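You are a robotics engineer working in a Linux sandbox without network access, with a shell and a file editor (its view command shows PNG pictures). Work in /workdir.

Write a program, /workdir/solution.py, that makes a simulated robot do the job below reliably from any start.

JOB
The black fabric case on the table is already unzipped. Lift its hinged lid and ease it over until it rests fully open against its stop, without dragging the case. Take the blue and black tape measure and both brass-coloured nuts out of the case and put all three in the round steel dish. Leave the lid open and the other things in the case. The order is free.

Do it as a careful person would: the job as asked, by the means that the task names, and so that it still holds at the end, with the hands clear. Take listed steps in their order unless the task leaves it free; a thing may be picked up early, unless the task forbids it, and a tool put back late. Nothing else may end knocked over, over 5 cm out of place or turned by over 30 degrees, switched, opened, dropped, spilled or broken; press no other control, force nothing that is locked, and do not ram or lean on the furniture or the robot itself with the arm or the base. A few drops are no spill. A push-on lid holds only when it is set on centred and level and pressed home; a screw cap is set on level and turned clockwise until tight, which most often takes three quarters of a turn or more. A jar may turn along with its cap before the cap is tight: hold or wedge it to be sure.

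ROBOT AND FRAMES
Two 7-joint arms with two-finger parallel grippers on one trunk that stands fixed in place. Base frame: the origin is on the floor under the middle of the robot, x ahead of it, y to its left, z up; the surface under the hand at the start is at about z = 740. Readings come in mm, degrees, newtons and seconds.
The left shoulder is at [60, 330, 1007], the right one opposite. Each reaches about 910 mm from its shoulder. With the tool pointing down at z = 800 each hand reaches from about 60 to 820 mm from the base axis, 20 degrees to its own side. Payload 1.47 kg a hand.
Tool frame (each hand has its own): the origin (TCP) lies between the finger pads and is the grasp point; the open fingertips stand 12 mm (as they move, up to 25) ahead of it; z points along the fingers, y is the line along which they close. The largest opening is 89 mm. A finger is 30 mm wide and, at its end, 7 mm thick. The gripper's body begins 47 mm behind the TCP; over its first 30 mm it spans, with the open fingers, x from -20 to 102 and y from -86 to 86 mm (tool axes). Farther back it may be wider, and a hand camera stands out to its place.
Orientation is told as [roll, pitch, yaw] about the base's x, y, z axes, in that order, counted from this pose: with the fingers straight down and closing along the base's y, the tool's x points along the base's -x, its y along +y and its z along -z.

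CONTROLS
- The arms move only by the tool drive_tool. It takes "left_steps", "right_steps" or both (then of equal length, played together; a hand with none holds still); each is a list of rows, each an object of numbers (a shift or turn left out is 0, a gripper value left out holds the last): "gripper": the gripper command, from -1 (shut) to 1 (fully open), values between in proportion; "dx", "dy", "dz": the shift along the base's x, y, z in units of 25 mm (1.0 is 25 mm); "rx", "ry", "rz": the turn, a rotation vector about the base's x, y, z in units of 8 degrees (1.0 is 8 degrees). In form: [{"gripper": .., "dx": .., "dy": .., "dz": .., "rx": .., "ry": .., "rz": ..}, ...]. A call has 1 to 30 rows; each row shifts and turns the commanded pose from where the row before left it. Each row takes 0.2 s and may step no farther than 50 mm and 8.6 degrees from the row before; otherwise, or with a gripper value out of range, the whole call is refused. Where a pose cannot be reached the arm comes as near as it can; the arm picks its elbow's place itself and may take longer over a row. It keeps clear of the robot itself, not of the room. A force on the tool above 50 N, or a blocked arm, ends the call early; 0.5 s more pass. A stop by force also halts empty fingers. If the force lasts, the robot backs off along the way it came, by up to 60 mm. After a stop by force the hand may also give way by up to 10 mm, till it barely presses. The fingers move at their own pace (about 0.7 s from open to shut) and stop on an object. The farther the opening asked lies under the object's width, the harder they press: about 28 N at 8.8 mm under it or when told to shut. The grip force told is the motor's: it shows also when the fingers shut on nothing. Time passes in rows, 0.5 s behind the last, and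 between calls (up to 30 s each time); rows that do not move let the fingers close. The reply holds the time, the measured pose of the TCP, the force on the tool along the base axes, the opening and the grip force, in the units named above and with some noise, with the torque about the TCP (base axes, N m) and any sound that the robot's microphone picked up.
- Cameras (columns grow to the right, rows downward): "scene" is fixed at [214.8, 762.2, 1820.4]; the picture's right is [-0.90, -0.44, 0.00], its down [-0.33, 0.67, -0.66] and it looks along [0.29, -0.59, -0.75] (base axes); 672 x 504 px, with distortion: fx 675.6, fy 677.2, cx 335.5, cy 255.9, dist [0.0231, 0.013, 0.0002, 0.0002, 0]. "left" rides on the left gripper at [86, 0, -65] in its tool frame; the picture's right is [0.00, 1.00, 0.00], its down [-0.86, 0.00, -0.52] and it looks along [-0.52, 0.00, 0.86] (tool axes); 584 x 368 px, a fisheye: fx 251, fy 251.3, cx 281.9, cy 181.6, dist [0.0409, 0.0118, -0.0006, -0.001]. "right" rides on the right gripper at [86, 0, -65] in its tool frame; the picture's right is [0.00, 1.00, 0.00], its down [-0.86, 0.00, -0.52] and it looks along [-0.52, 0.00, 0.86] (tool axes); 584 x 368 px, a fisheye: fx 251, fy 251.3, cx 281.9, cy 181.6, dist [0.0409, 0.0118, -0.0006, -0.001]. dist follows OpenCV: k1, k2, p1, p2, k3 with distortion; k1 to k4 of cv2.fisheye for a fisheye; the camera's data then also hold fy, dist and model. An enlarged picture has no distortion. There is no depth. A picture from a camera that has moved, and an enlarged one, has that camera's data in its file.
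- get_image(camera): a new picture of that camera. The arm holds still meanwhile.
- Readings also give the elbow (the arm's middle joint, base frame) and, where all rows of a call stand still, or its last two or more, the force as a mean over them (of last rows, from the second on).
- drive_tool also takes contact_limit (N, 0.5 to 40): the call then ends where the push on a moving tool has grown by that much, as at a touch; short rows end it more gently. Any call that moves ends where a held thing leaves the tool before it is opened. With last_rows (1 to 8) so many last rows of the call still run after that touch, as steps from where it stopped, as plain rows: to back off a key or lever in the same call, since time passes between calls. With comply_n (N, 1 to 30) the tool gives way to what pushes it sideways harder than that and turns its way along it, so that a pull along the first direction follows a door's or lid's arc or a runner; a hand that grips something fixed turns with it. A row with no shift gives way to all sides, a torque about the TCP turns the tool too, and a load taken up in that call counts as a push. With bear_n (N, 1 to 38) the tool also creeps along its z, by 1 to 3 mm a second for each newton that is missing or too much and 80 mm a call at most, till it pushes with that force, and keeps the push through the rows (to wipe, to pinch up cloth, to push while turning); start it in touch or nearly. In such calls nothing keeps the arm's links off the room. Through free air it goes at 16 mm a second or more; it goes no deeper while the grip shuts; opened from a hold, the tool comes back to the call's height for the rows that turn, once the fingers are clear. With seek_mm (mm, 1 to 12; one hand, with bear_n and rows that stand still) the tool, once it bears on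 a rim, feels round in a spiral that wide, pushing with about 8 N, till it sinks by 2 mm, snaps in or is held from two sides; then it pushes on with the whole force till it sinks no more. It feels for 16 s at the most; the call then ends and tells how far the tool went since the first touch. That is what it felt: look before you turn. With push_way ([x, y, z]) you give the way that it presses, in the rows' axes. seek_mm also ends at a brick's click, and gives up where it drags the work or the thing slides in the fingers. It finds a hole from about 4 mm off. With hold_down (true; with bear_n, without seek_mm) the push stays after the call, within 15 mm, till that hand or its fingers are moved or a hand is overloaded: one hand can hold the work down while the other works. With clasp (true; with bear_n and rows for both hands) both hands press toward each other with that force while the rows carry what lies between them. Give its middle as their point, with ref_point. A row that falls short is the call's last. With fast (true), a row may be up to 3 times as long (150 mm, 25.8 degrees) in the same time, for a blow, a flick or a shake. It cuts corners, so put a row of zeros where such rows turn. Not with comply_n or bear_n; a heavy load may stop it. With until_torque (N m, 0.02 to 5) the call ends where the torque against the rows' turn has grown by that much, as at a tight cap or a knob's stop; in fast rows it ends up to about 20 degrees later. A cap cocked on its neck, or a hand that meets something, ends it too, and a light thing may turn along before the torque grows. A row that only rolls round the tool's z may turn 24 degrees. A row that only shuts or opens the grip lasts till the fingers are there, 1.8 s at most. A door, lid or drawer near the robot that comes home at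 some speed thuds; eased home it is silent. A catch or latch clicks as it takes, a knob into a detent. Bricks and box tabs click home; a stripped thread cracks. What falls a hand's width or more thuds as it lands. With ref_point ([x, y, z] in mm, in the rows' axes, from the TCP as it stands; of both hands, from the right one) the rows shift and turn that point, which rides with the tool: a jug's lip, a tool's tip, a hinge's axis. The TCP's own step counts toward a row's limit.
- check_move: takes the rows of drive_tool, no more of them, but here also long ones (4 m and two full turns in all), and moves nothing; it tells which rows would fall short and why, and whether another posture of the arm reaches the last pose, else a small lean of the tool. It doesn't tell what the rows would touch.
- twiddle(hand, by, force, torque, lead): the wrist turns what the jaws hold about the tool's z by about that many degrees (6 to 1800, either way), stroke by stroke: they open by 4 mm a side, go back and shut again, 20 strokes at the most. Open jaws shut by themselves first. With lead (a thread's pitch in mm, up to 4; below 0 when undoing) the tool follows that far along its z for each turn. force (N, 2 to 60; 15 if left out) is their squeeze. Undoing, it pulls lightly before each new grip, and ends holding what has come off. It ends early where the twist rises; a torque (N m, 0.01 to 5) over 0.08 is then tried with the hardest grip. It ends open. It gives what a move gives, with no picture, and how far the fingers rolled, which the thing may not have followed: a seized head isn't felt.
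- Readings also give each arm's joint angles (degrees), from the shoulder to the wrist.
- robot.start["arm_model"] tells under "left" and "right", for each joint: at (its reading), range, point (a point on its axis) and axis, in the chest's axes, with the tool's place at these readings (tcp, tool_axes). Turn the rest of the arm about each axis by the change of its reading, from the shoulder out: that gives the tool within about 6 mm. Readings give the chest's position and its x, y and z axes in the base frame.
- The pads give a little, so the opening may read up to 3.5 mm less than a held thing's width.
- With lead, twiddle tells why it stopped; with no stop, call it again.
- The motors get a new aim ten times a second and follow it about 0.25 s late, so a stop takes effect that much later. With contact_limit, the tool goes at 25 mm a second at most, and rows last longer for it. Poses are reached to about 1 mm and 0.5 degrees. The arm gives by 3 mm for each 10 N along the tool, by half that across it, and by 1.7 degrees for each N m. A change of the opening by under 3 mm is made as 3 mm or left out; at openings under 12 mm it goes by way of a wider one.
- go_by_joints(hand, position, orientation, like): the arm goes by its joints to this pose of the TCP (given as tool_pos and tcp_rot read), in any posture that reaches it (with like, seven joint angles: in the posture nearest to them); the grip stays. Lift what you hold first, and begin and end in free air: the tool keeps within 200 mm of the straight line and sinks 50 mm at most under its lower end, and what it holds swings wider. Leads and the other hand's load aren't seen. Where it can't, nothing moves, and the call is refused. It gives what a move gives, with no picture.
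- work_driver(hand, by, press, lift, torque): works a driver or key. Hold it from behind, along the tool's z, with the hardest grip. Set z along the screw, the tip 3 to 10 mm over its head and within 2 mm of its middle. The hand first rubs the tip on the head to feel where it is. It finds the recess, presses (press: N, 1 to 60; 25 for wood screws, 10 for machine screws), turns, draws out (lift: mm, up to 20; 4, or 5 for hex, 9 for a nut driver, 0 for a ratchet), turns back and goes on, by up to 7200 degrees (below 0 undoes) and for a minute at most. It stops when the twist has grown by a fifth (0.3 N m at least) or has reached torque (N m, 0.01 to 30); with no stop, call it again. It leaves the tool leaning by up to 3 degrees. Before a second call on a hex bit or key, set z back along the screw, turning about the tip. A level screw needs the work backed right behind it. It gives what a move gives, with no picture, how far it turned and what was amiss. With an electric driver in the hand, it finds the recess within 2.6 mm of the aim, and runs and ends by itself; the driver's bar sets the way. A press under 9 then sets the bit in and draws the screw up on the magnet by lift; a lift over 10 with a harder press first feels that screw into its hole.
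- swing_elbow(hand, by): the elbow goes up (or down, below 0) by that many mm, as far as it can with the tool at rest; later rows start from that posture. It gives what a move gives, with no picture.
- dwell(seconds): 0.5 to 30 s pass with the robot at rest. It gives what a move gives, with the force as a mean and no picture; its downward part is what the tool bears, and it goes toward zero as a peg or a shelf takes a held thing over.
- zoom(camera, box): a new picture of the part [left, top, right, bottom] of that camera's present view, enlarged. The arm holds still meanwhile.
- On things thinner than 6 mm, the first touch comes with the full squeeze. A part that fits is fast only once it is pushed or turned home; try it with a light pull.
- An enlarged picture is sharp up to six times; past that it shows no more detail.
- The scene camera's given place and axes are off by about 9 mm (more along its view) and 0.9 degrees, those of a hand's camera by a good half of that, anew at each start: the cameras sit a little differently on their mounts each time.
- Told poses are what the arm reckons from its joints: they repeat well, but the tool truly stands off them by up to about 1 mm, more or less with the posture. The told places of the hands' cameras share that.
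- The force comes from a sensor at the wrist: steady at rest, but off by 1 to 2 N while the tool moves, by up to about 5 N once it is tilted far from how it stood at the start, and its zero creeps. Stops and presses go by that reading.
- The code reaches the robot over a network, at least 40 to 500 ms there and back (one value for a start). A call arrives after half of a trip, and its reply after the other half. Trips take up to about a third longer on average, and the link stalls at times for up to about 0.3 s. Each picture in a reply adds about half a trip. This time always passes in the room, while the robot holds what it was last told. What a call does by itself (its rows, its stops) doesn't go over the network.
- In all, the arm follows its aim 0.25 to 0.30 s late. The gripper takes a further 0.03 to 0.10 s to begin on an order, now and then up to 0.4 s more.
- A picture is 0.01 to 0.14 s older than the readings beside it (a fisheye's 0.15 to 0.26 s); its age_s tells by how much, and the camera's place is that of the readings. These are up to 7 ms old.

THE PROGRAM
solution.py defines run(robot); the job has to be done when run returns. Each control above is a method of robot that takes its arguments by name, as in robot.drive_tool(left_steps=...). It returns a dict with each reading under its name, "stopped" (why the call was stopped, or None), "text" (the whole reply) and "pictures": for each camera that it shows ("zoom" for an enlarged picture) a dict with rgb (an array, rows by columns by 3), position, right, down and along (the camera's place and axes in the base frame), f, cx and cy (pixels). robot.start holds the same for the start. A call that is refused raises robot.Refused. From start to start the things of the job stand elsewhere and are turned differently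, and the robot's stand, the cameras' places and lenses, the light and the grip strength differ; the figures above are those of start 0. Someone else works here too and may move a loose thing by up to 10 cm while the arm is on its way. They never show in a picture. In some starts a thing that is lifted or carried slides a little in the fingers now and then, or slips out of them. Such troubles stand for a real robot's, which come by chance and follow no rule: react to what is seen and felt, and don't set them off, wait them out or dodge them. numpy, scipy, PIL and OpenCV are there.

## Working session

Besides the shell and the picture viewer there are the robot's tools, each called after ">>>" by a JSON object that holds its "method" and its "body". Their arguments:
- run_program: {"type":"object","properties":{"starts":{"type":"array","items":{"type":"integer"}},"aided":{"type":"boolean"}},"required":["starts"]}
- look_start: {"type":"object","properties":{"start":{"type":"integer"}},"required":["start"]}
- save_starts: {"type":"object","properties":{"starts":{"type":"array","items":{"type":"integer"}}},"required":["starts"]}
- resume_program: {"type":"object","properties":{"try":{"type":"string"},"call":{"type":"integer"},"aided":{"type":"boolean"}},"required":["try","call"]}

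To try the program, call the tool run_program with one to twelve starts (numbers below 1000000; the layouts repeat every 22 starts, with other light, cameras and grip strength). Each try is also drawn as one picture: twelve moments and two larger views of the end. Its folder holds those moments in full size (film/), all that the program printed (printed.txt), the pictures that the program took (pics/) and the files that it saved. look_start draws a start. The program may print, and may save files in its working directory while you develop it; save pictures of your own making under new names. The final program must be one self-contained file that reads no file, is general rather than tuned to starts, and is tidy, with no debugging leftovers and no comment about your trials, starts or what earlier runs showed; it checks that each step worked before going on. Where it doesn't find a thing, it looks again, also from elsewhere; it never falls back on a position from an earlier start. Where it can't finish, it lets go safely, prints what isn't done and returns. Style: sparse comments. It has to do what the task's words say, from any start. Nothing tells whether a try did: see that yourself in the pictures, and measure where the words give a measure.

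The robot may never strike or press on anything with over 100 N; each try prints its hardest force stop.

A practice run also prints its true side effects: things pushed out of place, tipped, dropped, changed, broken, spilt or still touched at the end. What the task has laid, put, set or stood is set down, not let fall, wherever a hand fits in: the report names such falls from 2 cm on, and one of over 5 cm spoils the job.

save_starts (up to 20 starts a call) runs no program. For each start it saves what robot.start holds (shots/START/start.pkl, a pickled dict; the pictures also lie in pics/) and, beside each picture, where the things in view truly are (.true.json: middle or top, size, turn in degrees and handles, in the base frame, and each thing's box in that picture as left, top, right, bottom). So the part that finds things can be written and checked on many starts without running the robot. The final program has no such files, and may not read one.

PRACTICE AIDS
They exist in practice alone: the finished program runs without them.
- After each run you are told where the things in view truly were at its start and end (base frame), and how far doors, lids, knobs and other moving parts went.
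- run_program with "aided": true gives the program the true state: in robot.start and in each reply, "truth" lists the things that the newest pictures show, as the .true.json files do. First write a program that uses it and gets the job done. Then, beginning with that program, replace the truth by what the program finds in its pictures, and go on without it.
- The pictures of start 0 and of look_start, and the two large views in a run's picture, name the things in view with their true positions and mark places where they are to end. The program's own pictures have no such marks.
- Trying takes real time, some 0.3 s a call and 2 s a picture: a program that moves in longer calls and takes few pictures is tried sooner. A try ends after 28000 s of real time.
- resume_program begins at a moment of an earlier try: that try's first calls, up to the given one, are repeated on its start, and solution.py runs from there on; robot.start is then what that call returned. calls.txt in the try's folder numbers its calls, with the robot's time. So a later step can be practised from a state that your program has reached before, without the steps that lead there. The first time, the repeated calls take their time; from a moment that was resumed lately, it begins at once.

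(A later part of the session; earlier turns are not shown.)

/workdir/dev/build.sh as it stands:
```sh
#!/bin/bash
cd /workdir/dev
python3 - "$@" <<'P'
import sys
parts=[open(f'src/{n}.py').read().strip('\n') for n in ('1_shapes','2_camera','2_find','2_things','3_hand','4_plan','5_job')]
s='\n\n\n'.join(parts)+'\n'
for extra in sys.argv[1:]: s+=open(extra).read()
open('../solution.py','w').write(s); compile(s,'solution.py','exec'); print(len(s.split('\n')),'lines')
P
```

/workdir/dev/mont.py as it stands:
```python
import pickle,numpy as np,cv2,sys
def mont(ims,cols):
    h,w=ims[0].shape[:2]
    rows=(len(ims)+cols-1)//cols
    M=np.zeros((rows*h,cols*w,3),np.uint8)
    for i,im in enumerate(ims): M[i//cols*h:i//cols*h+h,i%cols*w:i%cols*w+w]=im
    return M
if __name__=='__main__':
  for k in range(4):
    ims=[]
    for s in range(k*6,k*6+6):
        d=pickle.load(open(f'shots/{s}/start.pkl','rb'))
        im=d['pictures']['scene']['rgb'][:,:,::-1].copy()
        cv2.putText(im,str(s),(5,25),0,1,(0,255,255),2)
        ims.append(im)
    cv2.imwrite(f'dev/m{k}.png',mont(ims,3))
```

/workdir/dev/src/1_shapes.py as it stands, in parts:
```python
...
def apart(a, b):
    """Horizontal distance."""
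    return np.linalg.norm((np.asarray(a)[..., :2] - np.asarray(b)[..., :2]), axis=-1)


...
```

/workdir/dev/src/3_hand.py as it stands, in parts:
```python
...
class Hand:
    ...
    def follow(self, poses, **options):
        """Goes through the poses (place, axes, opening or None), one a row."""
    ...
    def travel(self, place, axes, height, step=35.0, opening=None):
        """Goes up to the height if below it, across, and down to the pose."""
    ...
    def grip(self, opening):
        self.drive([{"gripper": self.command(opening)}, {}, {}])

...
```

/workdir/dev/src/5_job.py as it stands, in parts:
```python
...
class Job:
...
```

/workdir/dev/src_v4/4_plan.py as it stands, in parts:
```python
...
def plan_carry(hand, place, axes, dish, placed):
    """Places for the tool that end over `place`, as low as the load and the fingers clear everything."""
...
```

```bash
cd /workdir/dev; for s in 78 82 83 85 81 80 77; do echo "== $s"; grep "TRUTH\|SAY" ../runs/022_start$s/log.txt | grep -v "TRUTH zip\|TRUTH parts" | sed 's/  */ /g; s/TRUTH //; s/\.0//g' | cut -c1-80 | awk '/SAY/{on=1} on' | head -24 | tr '\n' ';'; echo; done
```

```text
== 78
SAY the tape slipped out of the fingers; tape measure [497, 90, 773] -73 1 [740, 807]; tape measure [349, 11, 832] -44 2 [798, 866]; tape measure [349, 11, 787] -44 1 [754, 821]; axle nut [791, 147, 748] -74 0 [743, 754];SAY the nut is not where it was;SAY the nut slipped out of the fingers;SAY the nut slipped out of the fingers; axle nut [400, 31, 800] -76 0 [794, 805]; axle nut [399, 30, 759] -76 0 [754, 765];SAY the nut slipped out of the fingers; axle nut [794, 142, 748] -83 0 [743, 754]; axle nut [768, 150, 748] -83 0 [743, 754]; axle nut [373, 68, 799] -149 0 [794, 805]; axle nut [373, 68, 759] -149 0 [754, 765];SAY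 Done: the lid is open and all three things are in the dish.;
== 82
SAY the tape slipped out of the fingers; tape measure [732, 128, 776] -2 1 [743, 810]; tape measure [503, 94, 830] -25 2 [796, 864]; tape measure [501, 94, 787] -25 1 [754, 821]; axle nut [548, 127, 799] -136 0 [794, 805]; axle nut [548, 126, 759] -136 0 [754, 765]; axle nut [511, 152, 798] -132 0 [793, 804]; axle nut [510, 151, 759] -132 0 [754, 765];SAY Done: the lid is open and all three things are in the dish.;
== 83
SAY the tape slipped out of the fingers; tape measure [393, 9, 826] -41 2 [791, 862]; tape measure [393, 6, 787] -40 1 [754, 821]; axle nut [410, 68, 799] -147 1 [793, 804]; axle nut [408, 68, 759] -147 0 [754, 765];SAY the nut slipped out of the fingers; axle nut [439, 34, 799] -24 0 [793, 804]; axle nut [440, 34, 759] -24 0 [754, 765];SAY Done: the lid is open and all three things are in the dish.;
== 85
SAY the tape slipped out of the fingers; tape measure [324, 12, 830] -77 0 [796, 864]; tape measure [326, 13, 787] -77 1 [754, 821]; axle nut [724, 143, 748] -74 0 [743, 754];SAY the nut is not where it was; axle nut [381, 9, 799] -125 1 [794, 805]; axle nut [381, 10, 759] -125 0 [754, 765]; axle nut [369, 50, 800] 179 0 [794, 805]; axle nut [372, 51, 759] 179 0 [754, 765];SAY Done: the lid is open and all three things are in the dish.;
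== 81
SAY the nut slipped out of the fingers; axle nut [562, 117, 745] 116 0 [740, 751];SAY the nut slipped out of the fingers; axle nut [709, 182, 748] -84 0 [743, 754];SAY the nut slipped out of the fingers; axle nut [390, 167, 759] -77 0 [754, 765];SAY the nut slipped out of the fingers; axle nut [418, 135, 759] 178 0 [754, 765];SAY Done: the lid is open and all three things are in the dish.;
== 80
SAY the nut slipped out of the fingers;SAY the nut slipped out of the fingers; axle nut [646, 96, 752] -85 87 [738, 767]; axle nut [392, 120, 799] -142 1 [794, 805]; axle nut [390, 120, 759] -142 0 [754, 765]; axle nut [656, 96, 748] -17 180 [743, 754]; axle nut [425, 88, 799] -15 179 [793, 805]; axle nut [425, 88, 759] -9 180 [754, 765];SAY Done: the lid is open and all three things are in the dish.;
== 77
SAY the nut slipped out of the fingers; axle nut [556, 224, 745] -74 0 [740, 751]; axle nut [379, 238, 799] -22 1 [794, 805]; axle nut [377, 238, 759] -21 0 [754, 765]; axle nut [344, 258, 799] -52 1 [794, 805]; axle nut [343, 257, 759] -64 0 [754, 765];SAY Done: the lid is open and all three things are in the dish.;
```

View /workdir/runs/022_start78/film.png

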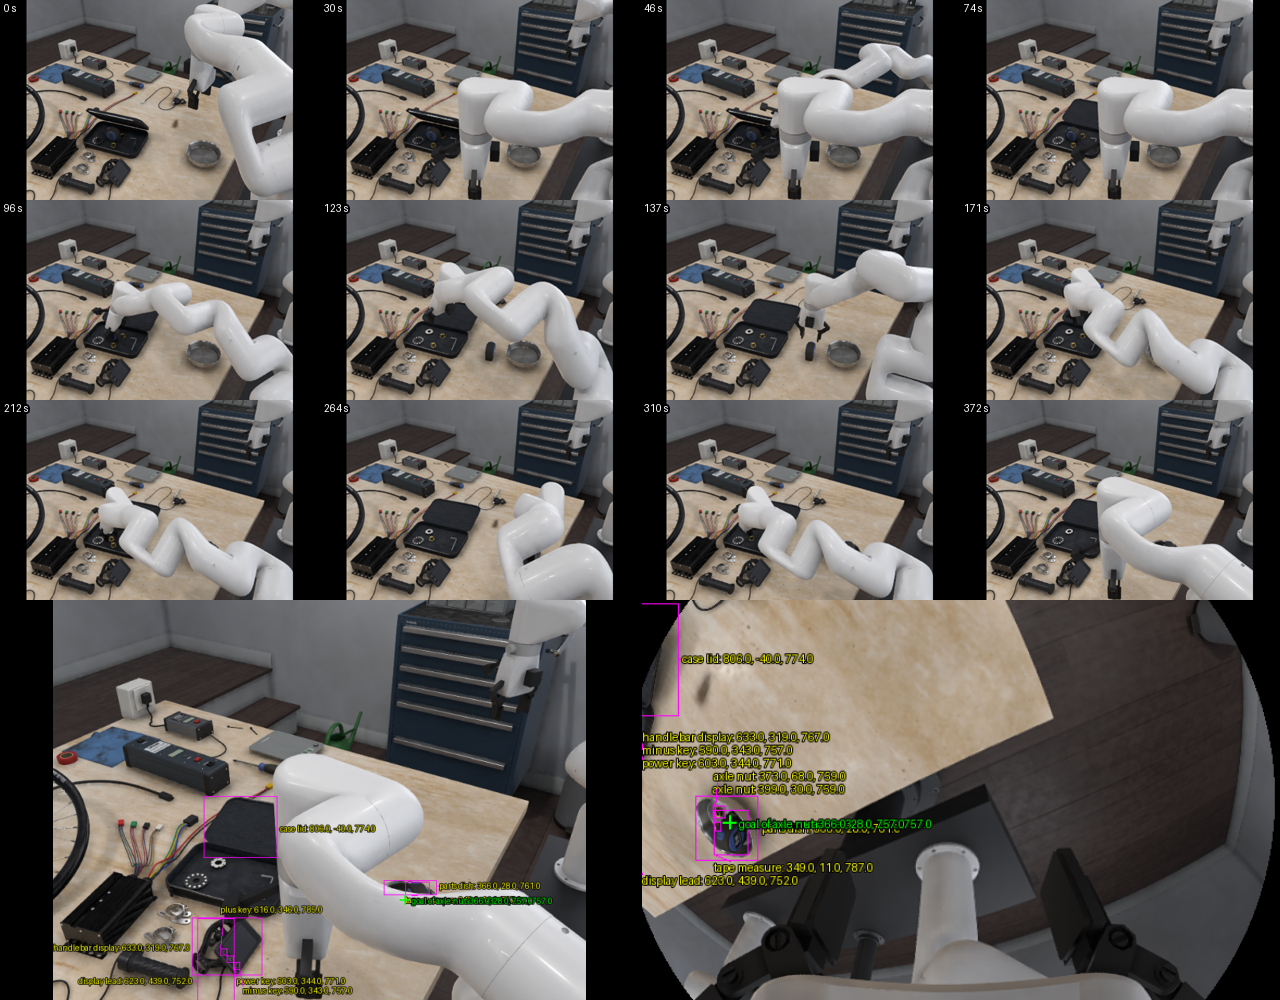

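```bash
cd /workdir/dev; cat fault.py; cat lg.sh tl.sh
```

```text
_run2=run
def run(robot):
    seed=int(abs(robot.start['left_tool_pos'][0]*10+robot.start['right_tool_pos'][2]*10))
    rng=np.random.default_rng(seed); todo={'tape':1,'nut':2}
    carry=Job.carry
    def faulty(self,hand,place,axes):
        kind=hand.load.kind
        if todo[kind]>0:
            todo[kind]-=1
            gate=plan_carry(hand,place,axes,self.dish,self.placed)[0]; s=rng.uniform(0.25,0.95) if kind=='nut' else rng.uniform(0.15,0.62)
            print('FAULT',kind,round(s,2))
            hand.move((at_height(hand.place,gate[2]+(15 if s>.7 else 0)),hand.axes),step=22)
            start=hand.place; goal=at_height(place,start[2]); n=int(np.linalg.norm(goal-start)*s/22)+1; d=(goal-start)*s/n/25
            rows=[dict(dx=float(d[0]),dy=float(d[1]),rx=float(rng.normal(0,.25)) if kind=='tape' else 0.) for _ in range(n)]
            if kind=='tape' and rng.random()<.7:
                w=hand.axes[:,0]*rng.choice([-1,1])
                for r in rows[-4:]: r.update(rx=float(w[0]*.9),ry=float(w[1]*.9),rz=float(w[2]*.9))
            rows[-2 if n>1 else -1]['gripper']=1.0
            hand.drive(rows); hand.grip(0)
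        carry(self,hand,place,axes)
    Job.carry=faulty
    _run2(robot)
#!/bin/bash
# lg.sh run from to
grep -v "TRUTH \(kit\|spoke\|magnet\|zip\)" /workdir/runs/$1/log.txt | sed 's/  */ /g; s/ [0-9.]*s$//; s/; the commanded pose.*//; s/\(search_dish \[\[[^]]*\], [0-9.]*\]\).*/\1/' | cut -c1-170 | awk -v a="$2" -v b="$3" '/^ PIC /{n=$2} n>=a && n<=b'
#!/bin/bash
grep "TRUTH \(axle\|tape\|parts\|zip\)\|SAY\|^.slide_free\] \|plan_slide\|plan_press\|plan_grasp\|plan_set\|lower\|PIC" ../runs/$1/log.txt | grep -v TOUCH | sed 's/  */ /g; s/ [0-9.]*s$//; s/ q\[.*//; s/\] \[[^]]*\] F/] F/' | cut -c1-100 | awk -v a="$2" -v b="$3" '/^ PIC /{n=$2; pic=$0; next} n>=a && n<=b {if(pic!="")print pic; pic=""; print}'
```

```bash
cd /workdir/dev; cat > fault3.py <<'P'

_run2=run
def run(robot):
    seed=int(abs(robot.start['left_tool_pos'][0]*10+robot.start['right_tool_pos'][2]*10))
    rng=np.random.default_rng(seed); todo={'tape':1,'nut':1}
    carry=Job.carry
    def faulty(self,hand,place,axes):
        kind=hand.load.kind
        if todo[kind]>0:
            todo[kind]-=1
            stops=plan_carry(hand,place,axes,self.dish,self.placed)
            if len(stops)==3:
                gate,rim,over=stops; s=rng.uniform(-0.25,0.75)
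                print('FAULT',kind,round(s,2))
                hand.travel(gate,axes,gate[2],step=20)
                goal=rim+s*(over-rim)
                poses=[(p,axes,None) for p in np.linspace(gate,goal,max(2,int(apart(gate,goal)/12)+1))[1:]]
                poses[-1]=(goal,axes,hand.opening+14)
                hand.follow(poses); hand.grip(0)
        carry(self,hand,place,axes)
    Job.carry=faulty
    _run2(robot)
P
./build.sh rec.py fault3.py
```

```text
1722 lines
```

>>> {"method": "run_program", "body": {"starts": [87,88,89,90,91,92,93,94], "aided": true}}

```text
start 87: the program ran to its end; ended at 232 s after 128 calls; force stops 0; side effects: axle nut was dropped, not set down; tape measure was let fall 4 cm into its place; axle nut was let fall 6 cm into its place; picture: runs/023_start87/film.png
truly, at the start (base frame, mm): case lid middle [776.0, 99.0, 845.0], turned to 49.6 degrees (shut 0.0, open 170.0); tape measure middle [785.0, 140.0, 776.0], turned 10.0 degrees; parts dish middle [449.0, 283.0, 761.0], turned -97.0 degrees; axle nut middle [755.0, 176.0, 748.0], turned -90.0 degrees; axle nut middle [761.0, 101.0, 748.0], turned -70.0 degrees; plus key middle [616.0, 346.0, 785.0], slid to -0.0 (shut 0.0, open 2.0); power key middle [603.0, 344.0, 771.0], slid to -0.0 (shut 0.0, open 2.0); minus key middle [590.0, 343.0, 757.0], slid to -0.0 (shut 0.0, open 2.0); handlebar display middle [633.0, 319.0, 767.0], turned -90.0 degrees; display lead middle [623.0, 439.0, 752.0]; throttle grip middle [704.0, 431.0, 760.0], turned to -0.0 degrees (shut 0.0, open 65.0); hose clamp middle [769.0, 354.0, 750.0], turned -90.0 degrees; twist throttle middle [780.0, 435.0, 761.0], turned -78.0 degrees; torque arm middle [778.0, 365.0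, 742.0], turned -90.0 degrees; left clamp band middle [789.0, 357.0, 750.0], turned to -0.0 degrees (shut 0.0, open 15.0); axle plate middle [781.0, 344.0, 742.0], turned -90.0 degrees
truly, at the end (base frame, mm): case lid middle [807.0, -36.0, 774.0], turned to 170.0 degrees (shut 0.0, open 170.0); tape measure middle [429.0, 268.0, 787.0], turned -145.0 degrees; parts dish middle [449.0, 283.0, 761.0], turned -96.0 degrees; axle nut middle [442.0, 322.0, 759.0], turned -160.0 degrees; axle nut middle [481.0, 302.0, 759.0], turned -140.0 degrees; plus key middle [616.0, 346.0, 785.0], slid to -0.0 (shut 0.0, open 2.0); power key middle [603.0, 344.0, 771.0], slid to -0.0 (shut 0.0, open 2.0); minus key middle [590.0, 343.0, 757.0], slid to -0.0 (shut 0.0, open 2.0); display lead middle [623.0, 439.0, 752.0]; handlebar display middle [633.0, 319.0, 767.0], turned -90.0 degrees
truly, parts that move: case lid turns from 0 (shut) to 170 (open) degrees: 49.6 at the start, 49.6 to 170 on the way, 170 at the end; plus key slides from 0 (shut) to 2 (open) mm: -0 at the start, -0 to -0 on the way, -0 at the end; power key slides from 0 (shut) to 2 (open) mm: -0 at the start, -0 to -0 on the way, -0 at the end; minus key slides from 0 (shut) to 2 (open) mm: -0 at the start, -0 to -0 on the way, -0 at the end; throttle grip turns from 0 (shut) to 65 (open) degrees: -0 at the start, -0 to -0 on the way, -0 at the end; left clamp band turns from 0 (shut) to 15 (open) degrees: -0 at the start, -0 to -0 on the way, -0 at the end; left clamp screw turns from 0 (shut) to 360 (open) degrees: 0 at the start, 0 to 0 on the way, 0 at the end; right clamp screw turns from 0 (shut) to 360 (open) degrees: -0 at the start, -0 to -0 on the way, -0 at the end
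FAULT tape 0.38
the tape slipped out of the fingers
FAULT nut 0.61
the nut slipped out of the fingers
Done: the lid is open and all three things are in the dish.

start 88: the program ran to its end; ended at 441 s after 310 calls; force stops 0; side effects: none; picture: runs/023_start88/film.png
truly, at the start (base frame, mm): case lid middle [776.0, 98.0, 845.0], turned to 49.6 degrees (shut 0.0, open 170.0); tape measure middle [785.0, 139.0, 776.0], turned 10.0 degrees; parts dish middle [336.0, 121.0, 761.0], turned -86.0 degrees; axle nut middle [755.0, 176.0, 748.0], turned -90.0 degrees; axle nut middle [761.0, 100.0, 748.0], turned -70.0 degrees; plus key middle [616.0, 346.0, 785.0], slid to -0.0 (shut 0.0, open 2.0); power key middle [603.0, 344.0, 771.0], slid to -0.0 (shut 0.0, open 2.0); handlebar display middle [633.0, 319.0, 767.0], turned -90.0 degrees; minus key middle [590.0, 342.0, 757.0], slid to -0.0 (shut 0.0, open 2.0); cut-off brake middle [668.0, -308.0, 756.0], turned -90.0 degrees; kit hex key middle [690.0, 121.0, 745.0], turned -70.0 degrees
truly, at the end (base frame, mm): case lid middle [806.0, -40.0, 774.0], turned to 170.0 degrees (shut 0.0, open 170.0); tape measure middle [311.0, 110.0, 787.0], turned -67.0 degrees; parts dish middle [336.0, 121.0, 761.0], turned -86.0 degrees; axle nut middle [363.0, 112.0, 759.0], turned -82.0 degrees; axle nut middle [349.0, 149.0, 764.0], turned -22.0 degrees; plus key middle [616.0, 346.0, 785.0], slid to -0.0 (shut 0.0, open 2.0); power key middle [603.0, 344.0, 771.0], slid to -0.0 (shut 0.0, open 2.0); minus key middle [590.0, 342.0, 757.0], slid to -0.0 (shut 0.0, open 2.0); display lead middle [623.0, 439.0, 752.0]; handlebar display middle [633.0, 319.0, 767.0], turned -90.0 degrees
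truly, parts that move: case lid turns from 0 (shut) to 170 (open) degrees: 49.6 at the start, 49.6 to 170 on the way, 170 at the end; plus key slides from 0 (shut) to 2 (open) mm: -0 at the start, -0 to -0 on the way, -0 at the end; power key slides from 0 (shut) to 2 (open) mm: -0 at the start, -0 to -0 on the way, -0 at the end; minus key slides from 0 (shut) to 2 (open) mm: -0 at the start, -0 to -0 on the way, -0 at the end; zip slider slides from 0 (shut) to 197 (open) mm: 197 at the start, 197 to 197 on the way, 197 at the end; right clamp screw turns from 0 (shut) to 360 (open) degrees: -0 at the start, -0 to -0 on the way, -0 at the end; right clamp band turns from 0 (shut) to 15 (open) degrees: 0 at the start, 0 to 0 on the way, 0 at the end; left clamp screw turns from 0 (shut) to 360 (open) degrees: 0 at the start, 0 to 0 on the way, 0 at the end
FAULT tape -0.18
the tape slipped out of the fingers
the nut is not where it was
FAULT nut 0.12
the nut slipped out of the fingers
the nut slipped out of the fingers
the nut slipped out of the fingers
the fingers did not close on the nut alone
the nut slipped out of the fingers
Done: the lid is open and all three things are in the dish.

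start 89: the program ran to its end; ended at 550 s after 328 calls; force stops 0; side effects: none; picture: runs/023_start89/film.png
truly, at the start (base frame, mm): case lid middle [776.0, 98.0, 845.0], turned to 49.6 degrees (shut 0.0, open 170.0); tape measure middle [785.0, 139.0, 776.0], turned 10.0 degrees; parts dish middle [473.0, -108.0, 761.0], turned 40.0 degrees; axle nut middle [755.0, 176.0, 748.0], turned -90.0 degrees; axle nut middle [761.0, 100.0, 748.0], turned -70.0 degrees
truly, at the end (base frame, mm): case lid middle [806.0, -40.0, 774.0], turned to 170.0 degrees (shut 0.0, open 170.0); tape measure middle [470.0, -127.0, 787.0], turned -2.0 degrees; parts dish middle [471.0, -109.0, 761.0], turned 39.0 degrees; axle nut middle [452.0, -73.0, 759.0], turned -122.0 degrees; axle nut middle [487.0, -90.0, 759.0], turned -149.0 degrees; plus key middle [616.0, 346.0, 785.0], slid to -0.0 (shut 0.0, open 2.0); power key middle [603.0, 344.0, 771.0], slid to -0.0 (shut 0.0, open 2.0); minus key middle [590.0, 342.0, 757.0], slid to -0.0 (shut 0.0, open 2.0); display lead middle [623.0, 439.0, 752.0]; handlebar display middle [633.0, 319.0, 767.0], turned -90.0 degrees
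truly, parts that move: case lid turns from 0 (shut) to 170 (open) degrees: 49.6 at the start, 49.6 to 170 on the way, 170 at the end; plus key slides from 0 (shut) to 2 (open) mm: -0 at the start, -0 to -0 on the way, -0 at the end; power key slides from 0 (shut) to 2 (open) mm: -0 at the start, -0 to -0 on the way, -0 at the end; minus key slides from 0 (shut) to 2 (open) mm: -0 at the start, -0 to -0 on the way, -0 at the end; cut-off lever turns from 0 (shut) to 26 (open) degrees: -0 at the start, -0 to -0 on the way, -0 at the end; right clamp screw turns from 0 (shut) to 360 (open) degrees: -0 at the start, -0 to -0 on the way, -0 at the end; zip slider slides from 0 (shut) to 197 (open) mm: 197 at the start, 197 to 197 on the way, 197 at the end; left clamp screw turns from 0 (shut) to 360 (open) degrees: 0 at the start, 0 to 0 on the way, 0 at the end
FAULT tape -0.2
the tape slipped out of the fingers
the fingers did not get down beside the tape
the fingers did not get down beside the tape
the left hand did not get to its place
the fingers did not get down beside the tape
the fingers did not get down beside the tape
FAULT nut 0.36
the nut slipped out of the fingers
the left hand did not get to its place
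Done: the lid is open and all three things are in the dish.

start 90: the program ran to its end; ended at 1222 s after 556 calls; force stops 0; side effects: dish was pushed out of place; picture: runs/023_start90/film.png
truly, at the start (base frame, mm): case lid middle [776.0, 98.0, 845.0], turned to 49.6 degrees (shut 0.0, open 170.0); tape measure middle [785.0, 139.0, 776.0], turned 10.0 degrees; parts dish middle [463.0, -33.0, 761.0], turned -92.0 degrees; axle nut middle [755.0, 176.0, 748.0], turned -90.0 degrees; axle nut middle [761.0, 100.0, 748.0], turned -70.0 degrees
truly, at the end (base frame, mm): case lid middle [806.0, -40.0, 774.0], turned to 170.0 degrees (shut 0.0, open 170.0); tape measure middle [505.0, -51.0, 787.0], turned -24.0 degrees; parts dish middle [519.0, -45.0, 761.0], turned 40.0 degrees; axle nut middle [539.0, -14.0, 759.0], turned 169.0 degrees; axle nut middle [664.0, 19.0, 745.0], turned -87.0 degrees; plus key middle [616.0, 346.0, 785.0], slid to -0.0 (shut 0.0, open 2.0); power key middle [603.0, 344.0, 771.0], slid to -0.0 (shut 0.0, open 2.0); minus key middle [590.0, 342.0, 757.0], slid to -0.0 (shut 0.0, open 2.0); display lead middle [623.0, 439.0, 752.0]; handlebar display middle [633.0, 319.0, 767.0], turned -90.0 degrees
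truly, parts that move: case lid turns from 0 (shut) to 170 (open) degrees: 49.6 at the start, 49.6 to 170 on the way, 170 at the end; plus key slides from 0 (shut) to 2 (open) mm: -0 at the start, -0 to -0 on the way, -0 at the end; power key slides from 0 (shut) to 2 (open) mm: -0 at the start, -0 to -0 on the way, -0 at the end; minus key slides from 0 (shut) to 2 (open) mm: -0 at the start, -0 to -0 on the way, -0 at the end; right clamp screw turns from 0 (shut) to 360 (open) degrees: -0 at the start, -0 to -0 on the way, -0 at the end; right clamp band turns from 0 (shut) to 15 (open) degrees: 0 at the start, 0 to 0 on the way, 0 at the end; zip slider slides from 0 (shut) to 197 (open) mm: 197 at the start, 197 to 197 on the way, 197 at the end; left clamp screw turns from 0 (shut) to 360 (open) degrees: 0 at the start, 0 to 0 on the way, 0 at the end
FAULT tape -0.02
FAULT nut 0.43
the nut slipped out of the fingers
no hand reaches the nut
no hand reaches the nut
no hand reaches the nut
no hand reaches the nut
no hand can grasp the nut
no hand can grasp the nut
no hand can grasp the nut
no hand can grasp the nut
no hand can grasp the nut
no hand can grasp the nut
no hand can grasp the nut
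no hand can grasp the nut
no hand can grasp the nut
no hand can grasp the nut
no hand can grasp the nut
no hand can grasp the nut
no hand can grasp the nut
no hand can grasp the nut
no hand can grasp the nut
no hand can grasp the nut
no hand can grasp the nut
no hand can grasp the nut
no hand can grasp the nut
no hand can grasp the nut
no hand can grasp the nut
no hand can grasp the nut
no hand can grasp the nut
no hand can grasp the nut
no hand can grasp the nut
Not done: 1 x nut not in the dish

start 91: the program ran to its end; ended at 385 s after 247 calls; force stops 0; side effects: none; picture: runs/023_start91/film.png
truly, at the start (base frame, mm): case lid middle [776.0, 99.0, 845.0], turned to 49.6 degrees (shut 0.0, open 170.0); tape measure middle [785.0, 140.0, 776.0], turned 10.0 degrees; parts dish middle [377.0, 166.0, 761.0], turned -115.0 degrees; axle nut middle [755.0, 176.0, 748.0], turned -90.0 degrees; axle nut middle [761.0, 101.0, 748.0], turned -70.0 degrees
truly, at the end (base frame, mm): case lid middle [810.0, -39.0, 774.0], turned to 170.0 degrees (shut 0.0, open 170.0); tape measure middle [360.0, 192.0, 788.0], turned -159.0 degrees; parts dish middle [377.0, 166.0, 761.0], turned -115.0 degrees; axle nut middle [406.0, 157.0, 759.0], turned -104.0 degrees; axle nut middle [374.0, 133.0, 764.0], turned 138.0 degrees; plus key middle [616.0, 346.0, 785.0], slid to -0.0 (shut 0.0, open 2.0); power key middle [603.0, 344.0, 771.0], slid to -0.0 (shut 0.0, open 2.0); minus key middle [590.0, 343.0, 757.0], slid to -0.0 (shut 0.0, open 2.0); display lead middle [623.0, 439.0, 752.0]; handlebar display middle [633.0, 319.0, 767.0], turned -90.0 degrees
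truly, parts that move: case lid turns from 0 (shut) to 170 (open) degrees: 49.6 at the start, 49.6 to 170 on the way, 170 at the end; minus key slides from 0 (shut) to 2 (open) mm: -0 at the start, -0 to -0 on the way, -0 at the end; power key slides from 0 (shut) to 2 (open) mm: -0 at the start, -0 to -0 on the way, -0 at the end; plus key slides from 0 (shut) to 2 (open) mm: -0 at the start, -0 to -0 on the way, -0 at the end; right clamp screw turns from 0 (shut) to 360 (open) degrees: -0 at the start, -0 to -0 on the way, -0 at the end; zip slider slides from 0 (shut) to 197 (open) mm: 197 at the start, 197 to 197 on the way, 197 at the end; right clamp band turns from 0 (shut) to 15 (open) degrees: 0 at the start, 0 to 0 on the way, 0 at the end; left clamp screw turns from 0 (shut) to 360 (open) degrees: 0 at the start, 0 to 0 on the way, 0 at the end
FAULT tape -0.04
the tape slipped out of the fingers
the tape is not where it was
FAULT nut -0.01
the nut slipped out of the fingers
the nut slipped out of the fingers
Done: the lid is open and all three things are in the dish.

start 92: the program ran to its end; ended at 376 s after 199 calls; force stops 0; side effects: none; picture: runs/023_start92/film.png
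truly, at the start (base frame, mm): case lid middle [726.0, 99.0, 845.0], turned to 49.6 degrees (shut 0.0, open 170.0); tape measure middle [735.0, 140.0, 776.0], turned 10.0 degrees; parts dish middle [384.0, -97.0, 761.0], turned -23.0 degrees; axle nut middle [705.0, 176.0, 748.0], turned -90.0 degrees; axle nut middle [711.0, 101.0, 748.0], turned -70.0 degrees; plus key middle [566.0, 346.0, 785.0], slid to -0.0 (shut 0.0, open 2.0); power key middle [553.0, 344.0, 771.0], slid to -0.0 (shut 0.0, open 2.0); handlebar display middle [583.0, 319.0, 767.0], turned -90.0 degrees; minus key middle [540.0, 343.0, 757.0], slid to -0.0 (shut 0.0, open 2.0); cut-off brake middle [618.0, -308.0, 756.0], turned -90.0 degrees; display lead middle [573.0, 439.0, 752.0]
truly, at the end (base frame, mm): case lid middle [756.0, -40.0, 774.0], turned to 170.0 degrees (shut 0.0, open 170.0); tape measure middle [368.0, -105.0, 787.0], turned -52.0 degrees; parts dish middle [384.0, -97.0, 761.0], turned -23.0 degrees; axle nut middle [415.0, -92.0, 759.0], turned -52.0 degrees; axle nut middle [382.0, -69.0, 759.0], turned -125.0 degrees; plus key middle [566.0, 346.0, 785.0], slid to -0.0 (shut 0.0, open 2.0); power key middle [553.0, 344.0, 771.0], slid to -0.0 (shut 0.0, open 2.0); minus key middle [540.0, 343.0, 757.0], slid to -0.0 (shut 0.0, open 2.0); display lead middle [573.0, 439.0, 752.0]; handlebar display middle [583.0, 319.0, 767.0], turned -90.0 degrees; throttle grip middle [654.0, 431.0, 760.0], turned to -0.0 degrees (shut 0.0, open 65.0)
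truly, parts that move: case lid turns from 0 (shut) to 170 (open) degrees: 49.6 at the start, 49.6 to 170 on the way, 170 at the end; plus key slides from 0 (shut) to 2 (open) mm: -0 at the start, -0 to -0 on the way, -0 at the end; power key slides from 0 (shut) to 2 (open) mm: -0 at the start, -0 to -0 on the way, -0 at the end; minus key slides from 0 (shut) to 2 (open) mm: -0 at the start, -0 to -0 on the way, -0 at the end; throttle grip turns from 0 (shut) to 65 (open) degrees: -0 at the start, -0 to -0 on the way, -0 at the end; zip slider slides from 0 (shut) to 197 (open) mm: 197 at the start, 197 to 197 on the way, 197 at the end; right clamp band turns from 0 (shut) to 15 (open) degrees: 0 at the start, 0 to 0 on the way, 0 at the end; left clamp screw turns from 0 (shut) to 360 (open) degrees: 0 at the start, 0 to 0 on the way, 0 at the end
FAULT tape -0.07
FAULT nut -0.05
the nut slipped out of the fingers
Done: the lid is open and all three things are in the dish.

start 93: the program ran to its end; ended at 578 s after 357 calls; force stops 0; side effects: none; picture: runs/023_start93/film.png
truly, at the start (base frame, mm): case lid middle [726.0, 98.0, 845.0], turned to 49.6 degrees (shut 0.0, open 170.0); tape measure middle [735.0, 139.0, 776.0], turned 10.0 degrees; parts dish middle [445.0, 78.0, 761.0], turned 175.0 degrees; axle nut middle [705.0, 176.0, 748.0], turned -90.0 degrees; axle nut middle [711.0, 100.0, 748.0], turned -70.0 degrees; plus key middle [566.0, 346.0, 785.0], slid to -0.0 (shut 0.0, open 2.0); power key middle [553.0, 344.0, 771.0], slid to -0.0 (shut 0.0, open 2.0); handlebar display middle [583.0, 319.0, 767.0], turned -90.0 degrees; minus key middle [540.0, 342.0, 757.0], slid to -0.0 (shut 0.0, open 2.0)
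truly, at the end (base frame, mm): case lid middle [760.0, -41.0, 774.0], turned to 170.0 degrees (shut 0.0, open 170.0); tape measure middle [427.0, 61.0, 787.0], turned -33.0 degrees; parts dish middle [442.0, 81.0, 761.0], turned 167.0 degrees; axle nut middle [435.0, 117.0, 759.0], turned -139.0 degrees; axle nut middle [476.0, 93.0, 764.0], turned 12.0 degrees; plus key middle [566.0, 346.0, 785.0], slid to -0.0 (shut 0.0, open 2.0); power key middle [553.0, 344.0, 771.0], slid to -0.0 (shut 0.0, open 2.0); minus key middle [540.0, 342.0, 757.0], slid to -0.0 (shut 0.0, open 2.0); display lead middle [573.0, 439.0, 752.0]; handlebar display middle [583.0, 319.0, 767.0], turned -90.0 degrees; throttle grip middle [655.0, 431.0, 760.0], turned to -0.0 degrees (shut 0.0, open 65.0)
truly, parts that move: case lid turns from 0 (shut) to 170 (open) degrees: 49.6 at the start, 49.6 to 170 on the way, 170 at the end; plus key slides from 0 (shut) to 2 (open) mm: -0 at the start, -0 to -0 on the way, -0 at the end; power key slides from 0 (shut) to 2 (open) mm: -0 at the start, -0 to -0 on the way, -0 at the end; minus key slides from 0 (shut) to 2 (open) mm: -0 at the start, -0 to -0 on the way, -0 at the end; right clamp screw turns from 0 (shut) to 360 (open) degrees: -0 at the start, -0 to -0 on the way, -0 at the end; zip slider slides from 0 (shut) to 197 (open) mm: 197 at the start, 197 to 197 on the way, 197 at the end; right clamp band turns from 0 (shut) to 15 (open) degrees: 0 at the start, 0 to 0 on the way, 0 at the end; throttle grip turns from 0 (shut) to 65 (open) degrees: -0 at the start, -0 to -0 on the way, -0 at the end
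FAULT tape -0.11
the tape slipped out of the fingers
the tape found no room in the dish
FAULT nut -0.04
the nut slipped out of the fingers
the fingers did not get down beside the nut
the fingers did not get down beside the nut
the fingers did not get down beside the nut
the fingers did not close on the nut alone
Done: the lid is open and all three things are in the dish.

start 94: the program ran to its end; ended at 322 s after 171 calls; force stops 0; side effects: none; picture: runs/023_start94/film.png
truly, at the start (base frame, mm): case lid middle [726.0, 98.0, 845.0], turned to 49.6 degrees (shut 0.0, open 170.0); tape measure middle [735.0, 139.0, 776.0], turned 10.0 degrees; parts dish middle [367.0, -63.0, 761.0], turned 29.0 degrees; axle nut middle [705.0, 176.0, 748.0], turned -90.0 degrees; axle nut middle [711.0, 100.0, 748.0], turned -70.0 degrees
truly, at the end (base frame, mm): case lid middle [756.0, -40.0, 774.0], turned to 170.0 degrees (shut 0.0, open 170.0); tape measure middle [389.0, -62.0, 787.0], turned -48.0 degrees; parts dish middle [367.0, -63.0, 761.0], turned 29.0 degrees; axle nut middle [336.0, -45.0, 759.0], turned -82.0 degrees; axle nut middle [348.0, -89.0, 759.0], turned 25.0 degrees; plus key middle [566.0, 346.0, 785.0], slid to -0.0 (shut 0.0, open 2.0); power key middle [553.0, 344.0, 771.0], slid to -0.0 (shut 0.0, open 2.0); minus key middle [540.0, 342.0, 757.0], slid to -0.0 (shut 0.0, open 2.0); display lead middle [573.0, 439.0, 752.0]; handlebar display middle [583.0, 319.0, 767.0], turned -90.0 degrees; throttle grip middle [655.0, 431.0, 760.0], turned to -0.0 degrees (shut 0.0, open 65.0)
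truly, parts that move: case lid turns from 0 (shut) to 170 (open) degrees: 49.6 at the start, 49.6 to 170 on the way, 170 at the end; plus key slides from 0 (shut) to 2 (open) mm: -0 at the start, -0 to -0 on the way, -0 at the end; power key slides from 0 (shut) to 2 (open) mm: -0 at the start, -0 to -0 on the way, -0 at the end; minus key slides from 0 (shut) to 2 (open) mm: -0 at the start, -0 to -0 on the way, -0 at the end; throttle grip turns from 0 (shut) to 65 (open) degrees: -0 at the start, -0 to -0 on the way, -0 at the end; zip slider slides from 0 (shut) to 197 (open) mm: 197 at the start, 197 to 197 on the way, 197 at the end; right clamp band turns from 0 (shut) to 15 (open) degrees: 0 at the start, 0 to 0 on the way, 0 at the end; left clamp screw turns from 0 (shut) to 360 (open) degrees: 0 at the start, 0 to 0 on the way, 0 at the end
FAULT tape 0.66
the tape slipped out of the fingers
FAULT nut -0.1
the nut slipped out of the fingers
Done: the lid is open and all three things are in the dish.
```

```bash
cd /workdir/dev; for r in 010 016 019 022; do grep -h "^     lower" ../runs/${r}_start*/log.txt | awk '{printf "%s ", $2}'; echo; done | tr ' ' '\n' | grep -v "^$" | sort -n | awk '{a[NR]=$1} END{print NR, "min",a[1],"med",a[int(NR/2)],"top:",a[NR-9],a[NR-8],a[NR-7],a[NR-6],a[NR-5],a[NR-4],a[NR-3],a[NR-2],a[NR-1],a[NR]}'; ./tl.sh 023_start90 10 26 | cut -c1-120
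```

```text
233 min -4.65 med 0.00 top: 4.71 4.71 4.80 5.40 5.40 5.55 5.89 7.90 10.70 11.90
 PIC 10 left pick_up-get_around
 plan_set_down [[442.1, -49.2, 797.9], ..]
SAY FAULT tape -0.02
 PIC 11 left set_down
 TRUTH tape measure [437.0, -45.0, 812.0] -42.0 2 [777.0, 847.0]
 TRUTH parts dish [518.0, -46.0, 765.0] 38.0 6 [734.0, 797.0]
 PIC 12 left set_down-take_stock
 TRUTH tape measure [417.0, 8.0, 886.0] -42.0 6 [848.0, 923.0]
 TRUTH parts dish [521.0, -46.0, 761.0] 38.0 0 [740.0, 782.0]
 plan_set_down [[503.4, -57.7, 797.9], ..]
 PIC 13 left set_down
 TRUTH tape measure [499.0, -54.0, 809.0] -39.0 2 [774.0, 844.0]
 lower 24.50
 PIC 14 left set_down-take_stock
 TRUTH tape measure [472.0, -7.0, 885.0] -39.0 6 [847.0, 922.0]
 plan_set_down [[506.9, -52.5, 797.9], ..]
 PIC 15 left set_down
 TRUTH tape measure [501.0, -49.0, 809.0] -24.0 1 [775.0, 843.0]
 lower 23.60
 PIC 16 left take_stock
 TRUTH tape measure [505.0, -51.0, 787.0] -24.0 1 [754.0, 821.0]
 PIC 17 left next_thing-look_at
 plan_grasp Grasp([762.0, 100.4, 771.4] swing[-4.0, -11.0, 0.0] head-18 o44 c5.7 r0.0)
 PIC 19 left approach-aim
 lower -2.75
 plan_set_down [[540.4, -12.4, 781.8], ..]
SAY FAULT nut 0.43
SAY the nut slipped out of the fingers
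 PIC 20 left take_stock
 TRUTH axle nut [664.0, 19.0, 745.0] -87.0 0 [740.0, 751.0]
 PIC 25 left next_thing-look_at
 plan_grasp Grasp([754.7, 175.1, 769.6] swing[-1.0, -4.0, 0.0] head-13 o44 c3.7 r0.0)
```

```bash
cd /workdir/dev; for f in ../runs/0{10,16,19,22}_start*/log.txt; do awk -v f=$(basename $(dirname $f)) '/plan_set_down/{z=$4+0} /^\[set_down/{sd=1} /^\[pick/{sd=0} /^     lower/{ if(sd && $2+0>3.2) printf "%s %s %s; ", f, (z>792?"tape":"nut"), $2}' $f; done; echo; ls ../runs/023_start90/pics | sed -n '30,44p' | tr '\n' ' '; grep "PIC\|nuts_in\|plan_" ../runs/023_start90/log.txt | awk '/PIC/{n=$2} n>=30 && n<=38' | cut -c1-150 | sed 's/  */ /g'; cat view.py | head -20
```

```text
010_start4 tape 5.89; 016_start48 tape 3.80; 019_start61 tape 5.40; 022_start78 tape 4.71; 022_start80 nut 5.55; 022_start81 tape 4.80; 022_start82 tape 4.71; 022_start83 tape 10.70; 022_start84 tape 11.90; 022_start84 nut 7.90; 022_start85 tape 5.40; 
072_left.png 078_left.json 078_left.png 086_left.json 086_left.png 092_left.json 092_left.png 100_left.json 100_left.png 104_left.json 104_left.png 107_left.json 107_left.png 110_left.json 110_left.png  PIC 30 left next_thing-look_at
 nuts_in [[nut[538.0, -17.1, 759.0], True]] 0.0s
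 PIC 31 scene find_elsewhere-scene
 nuts_in [[nut[551.6, 7.2, 759.0], True]] 0.0s
 PIC 32 left find_elsewhere-table_looks
 nuts_in [[nut[657.9, 14.3, 745.5], False], [nut[539.4, -15.9, 759.0], True]] 0.0s
 PIC 33 left next_thing-find_elsewhere
 nuts_in [[nut[660.2, 20.6, 745.5], True], [nut[539.9, -15.1, 759.0], True]] 0.0s
 nuts_in [[nut[660.2, 20.6, 745.5], True], [nut[539.9, -15.1, 759.0], True]] 0.0s
 plan_grasp None 7.4s
 plan_grasp None 6.9s
 plan_slide [24.7, -24.7, 0.0] 0.0s
 plan_press None 34.5s
 plan_press None 35.8s
 PIC 34 left next_thing-look_at
 nuts_in [[nut[537.7, -16.7, 759.0], True]] 0.0s
 PIC 35 scene find_elsewhere-scene
 nuts_in [[nut[551.4, 7.5, 759.0], True]] 0.0s
 PIC 36 left find_elsewhere-table_looks
 nuts_in [[nut[658.7, 14.1, 745.5], False], [nut[539.5, -16.3, 759.0], True]] 0.0s
 PIC 37 left next_thing-find_elsewhere
 nuts_in [[nut[659.9, 20.6, 745.5], True], [nut[539.5, -15.0, 759.0], True]] 0.0s
 nuts_in [[nut[659.9, 20.6, 745.5], True], [nut[539.5, -15.0, 759.0], True]] 0.0s
 plan_grasp None 7.6s
 plan_grasp None 6.9s
 plan_slide [24.7, -24.7, 0.0] 0.0s
 plan_press None 33.6s
 plan_press None 33.4s
 PIC 38 left next_thing-look_at
 nuts_in [[nut[656.4, 13.0, 745.5], False], [nut[537.5, -17.1, 759.0], True]] 0.0s
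import pickle,sys,numpy as np,cv2
sys.path.insert(0,'/workdir/dev')
from mont import mont
import argparse
ap=argparse.ArgumentParser(); ap.add_argument('f',nargs='+'); ap.add_argument('-c',type=int,default=2); ap.add_argument('-s',type=float,default=1.5); ap.add_argument('-g',type=float,default=0.7); ap.add_argument('-o',default='/workdir/dev/v.png')
a=ap.parse_args()
ims=[]
for f in a.f:
    if f.endswith('.pkl'): im=pickle.load(open(f,'rb'))['pic']['rgb'][:,:,::-1]
    else: im=cv2.imread(f)
    im=(255*(im/255.)**a.g).astype(np.uint8)
    im=cv2.resize(im,None,fx=a.s,fy=a.s,interpolation=cv2.INTER_CUBIC if a.s>1 else cv2.INTER_AREA)
    cv2.putText(im,f.split('/')[-1][:-4],(5,20),0,.6,(0,255,255),2); ims.append(im)
h=max(i.shape[0] for i in ims); w=max(i.shape[1] for i in ims)
ims=[cv2.copyMakeBorder(i,0,h-i.shape[0],0,w-i.shape[1],cv2.BORDER_CONSTANT) for i in ims]
cv2.imwrite(a.o,mont(ims,a.c))
```

```bash
cd /workdir/dev; python3 view.py ../runs/023_start90/p33*.pkl ../runs/023_start90/p31*.pkl -c 2 -s 1.1
```

```text
(no output)
```

View /workdir/dev/v.png

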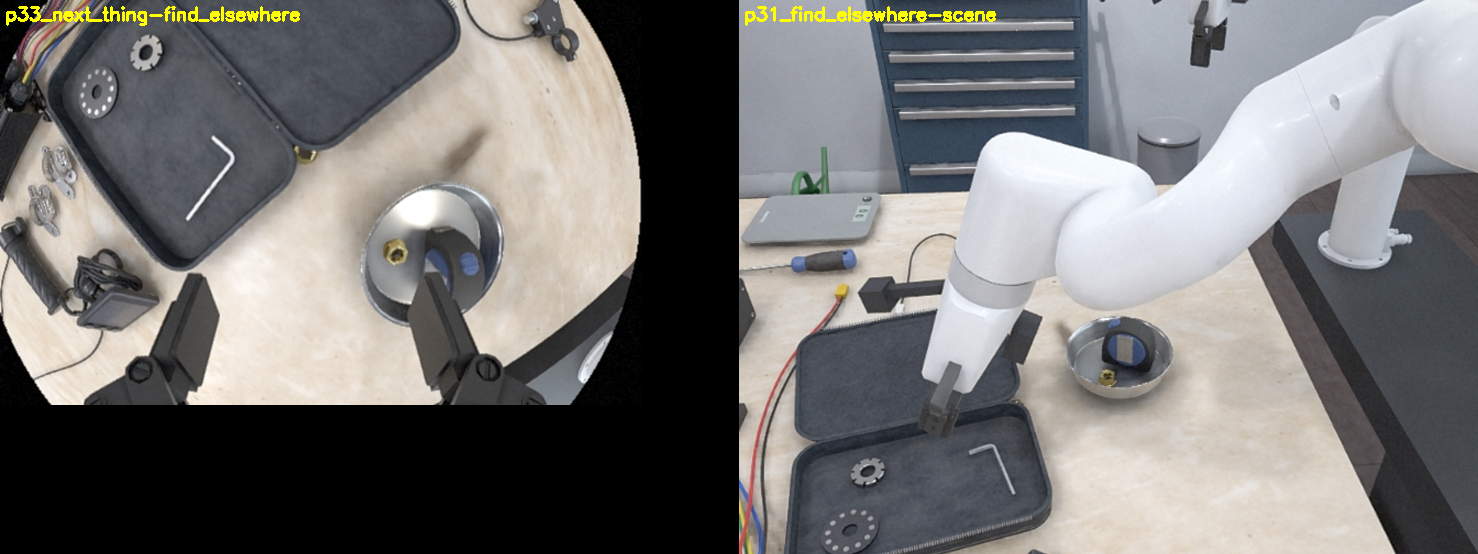

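```bash
cd /workdir/dev; f(){ grep "TRUTH \(tape\|parts\)\|SAY\|plan_grasp\|plan_set\|lower\|^     tape\|PIC" ../runs/$1/log.txt | sed 's/  */ /g; s/ [0-9.]*s$//; s/\.0\b//g' | cut -c1-110 | awk -v a="$2" -v b="$3" '/^ PIC /{n=$2; pic=$0; next} n>=a && n<=b {if(pic!="")printf "\n%s:", pic; pic=""; printf "%s;", $0}'; echo; }; f 023_start89 11 34; echo; f 023_start93 11 32
```

```text
 PIC 11 left take_stock: TRUTH tape measure [568, -63, 773] -43 1 [740, 807];
 PIC 19 left next_thing-find_elsewhere: tape [tape[568.1, -61.6, 773.5] n-132 z[0, 1, 0], 0.75];
 PIC 20 left find_elsewhere-from_two_sides: tape [tape[568, -61.3, 773.8] n-133 z[0, 1, -0.02], 0.73]; plan_grasp Grasp([562.2, -56.2, 783] swing[-27, -30, 0] head-43 o50 c35.1 r0);
 PIC 21 right approach-aim: tape [tape[569.1, -62.6, 773.8] n-134 z[0, 1, -0.02], 0.75];
 PIC 22 right approach-aim: tape [tape[569, -62.2, 773.8] n-133 z[0, 1, -0.02], 0.76];SAY the fingers did not get down beside the tape;
 PIC 26 left next_thing-find_elsewhere: tape [tape[568, -61.1, 773.5] n-133 z[0, 1, 0], 0.77];
 PIC 27 left find_elsewhere-from_two_sides: tape [tape[568, -60.9, 773.8] n-133 z[0, 1, -0.01], 0.74];
 PIC 28 left from_two_sides: tape [tape[568.5, -61.1, 774.3] n-133 z[0, 1, -0.03], 0.75]; plan_grasp Grasp([563.2, -56.5, 784] swing[-23, -27, 0] head-43 o50 c42.7 r0);
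 PIC 30 right approach-aim:SAY the fingers did not get down beside the tape;
 PIC 32 scene find_elsewhere-scene:SAY the left hand did not get to its place;
 PIC 34 right next_thing-find_elsewhere: tape [tape[567.6, -63.9, 773.5] n-133 z[0, 1, 0], 0.77];


 PIC 11 left next_thing-look_at: tape [tape[736.9, 139.1, 777.2] n-80 z[-0.02, 1, -0], 0.82];
 PIC 12 left from_two_sides: tape [tape[737.8, 138.9, 777] n-79 z[0, 1, 0.01], 0.87]; plan_grasp Grasp([737, 138.8, 788.9] swing[0, -4, 0] head11 o62 c9.9 r0);
 PIC 14 left approach-aim: plan_set_down [[433.2, 56.5, 798.8], ..];
 PIC 15 left set_down: TRUTH tape measure [436, 55, 807] -33 14 [766, 848]; TRUTH parts dish [444, 81, 761] 169 0 [740, 782]; lower 32.63;
 PIC 16 left set_down-take_stock: TRUTH tape measure [411, 102, 885] -33 30 [837, 932]; plan_set_down [[435.7, 63.3, 798.8], ..];
 PIC 17 left set_down: TRUTH tape measure [438, 62, 808] -33 13 [767, 849]; lower 31.93;
 PIC 18 left set_down-take_stock: TRUTH tape measure [410, 105, 886] -33 29 [839, 933]; plan_set_down [[439.7, 71.1, 798.8], ..];
 PIC 19 left set_down: TRUTH tape measure [441, 69, 808] -33 11 [768, 849]; lower 31.73;
 PIC 20 left set_down-take_stock: plan_set_down [[442.2, 79, 798.8], ..];
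 PIC 21 left set_down: TRUTH tape measure [444, 77, 809] -33 10 [769, 848]; lower 31.03;
 PIC 22 left set_down-take_stock: TRUTH tape measure [407, 105, 885] -33 26 [839, 931]; plan_set_down [[441.8, 79.2, 798.8], ..];
 PIC 23 left set_down: lower 30.63;
 PIC 24 left set_down-take_stock: lower 33.80;SAY the tape found no room in the dish;
 PIC 25 left next_thing-look_at: TRUTH tape measure [742, 139, 776] 11 1 [743, 810]; tape [tape[743, 138.6, 776.5] n-80 z[0, 1, 0], 0.79];
 PIC 26 left from_two_sides: tape [tape[744.4, 138.9, 776.7] n-79 z[0, 1, -0], 0.85]; plan_grasp Grasp([743.5, 138.8, 788.7] swing[1, -4, 0] head11 o62 c17.9 r0);
 PIC 28 left approach-aim: plan_set_down [[429.2, 59.1, 798.5], ..];
 PIC 29 left set_down: TRUTH tape measure [428, 60, 834] -33 0 [800, 868]; lower 0.85;
 PIC 30 left take_stock: TRUTH tape measure [427, 61, 787] -33 1 [754, 821]; tape [tape[428.2, 61.4, 787] n-124 z[0, 1, 0], 0.96];
 PIC 31 left next_thing-look_at: plan_grasp Grasp([712.6, 100.5, 768.5] swing[0, -0, 0] head-19 o44 c0.1 r0);
```

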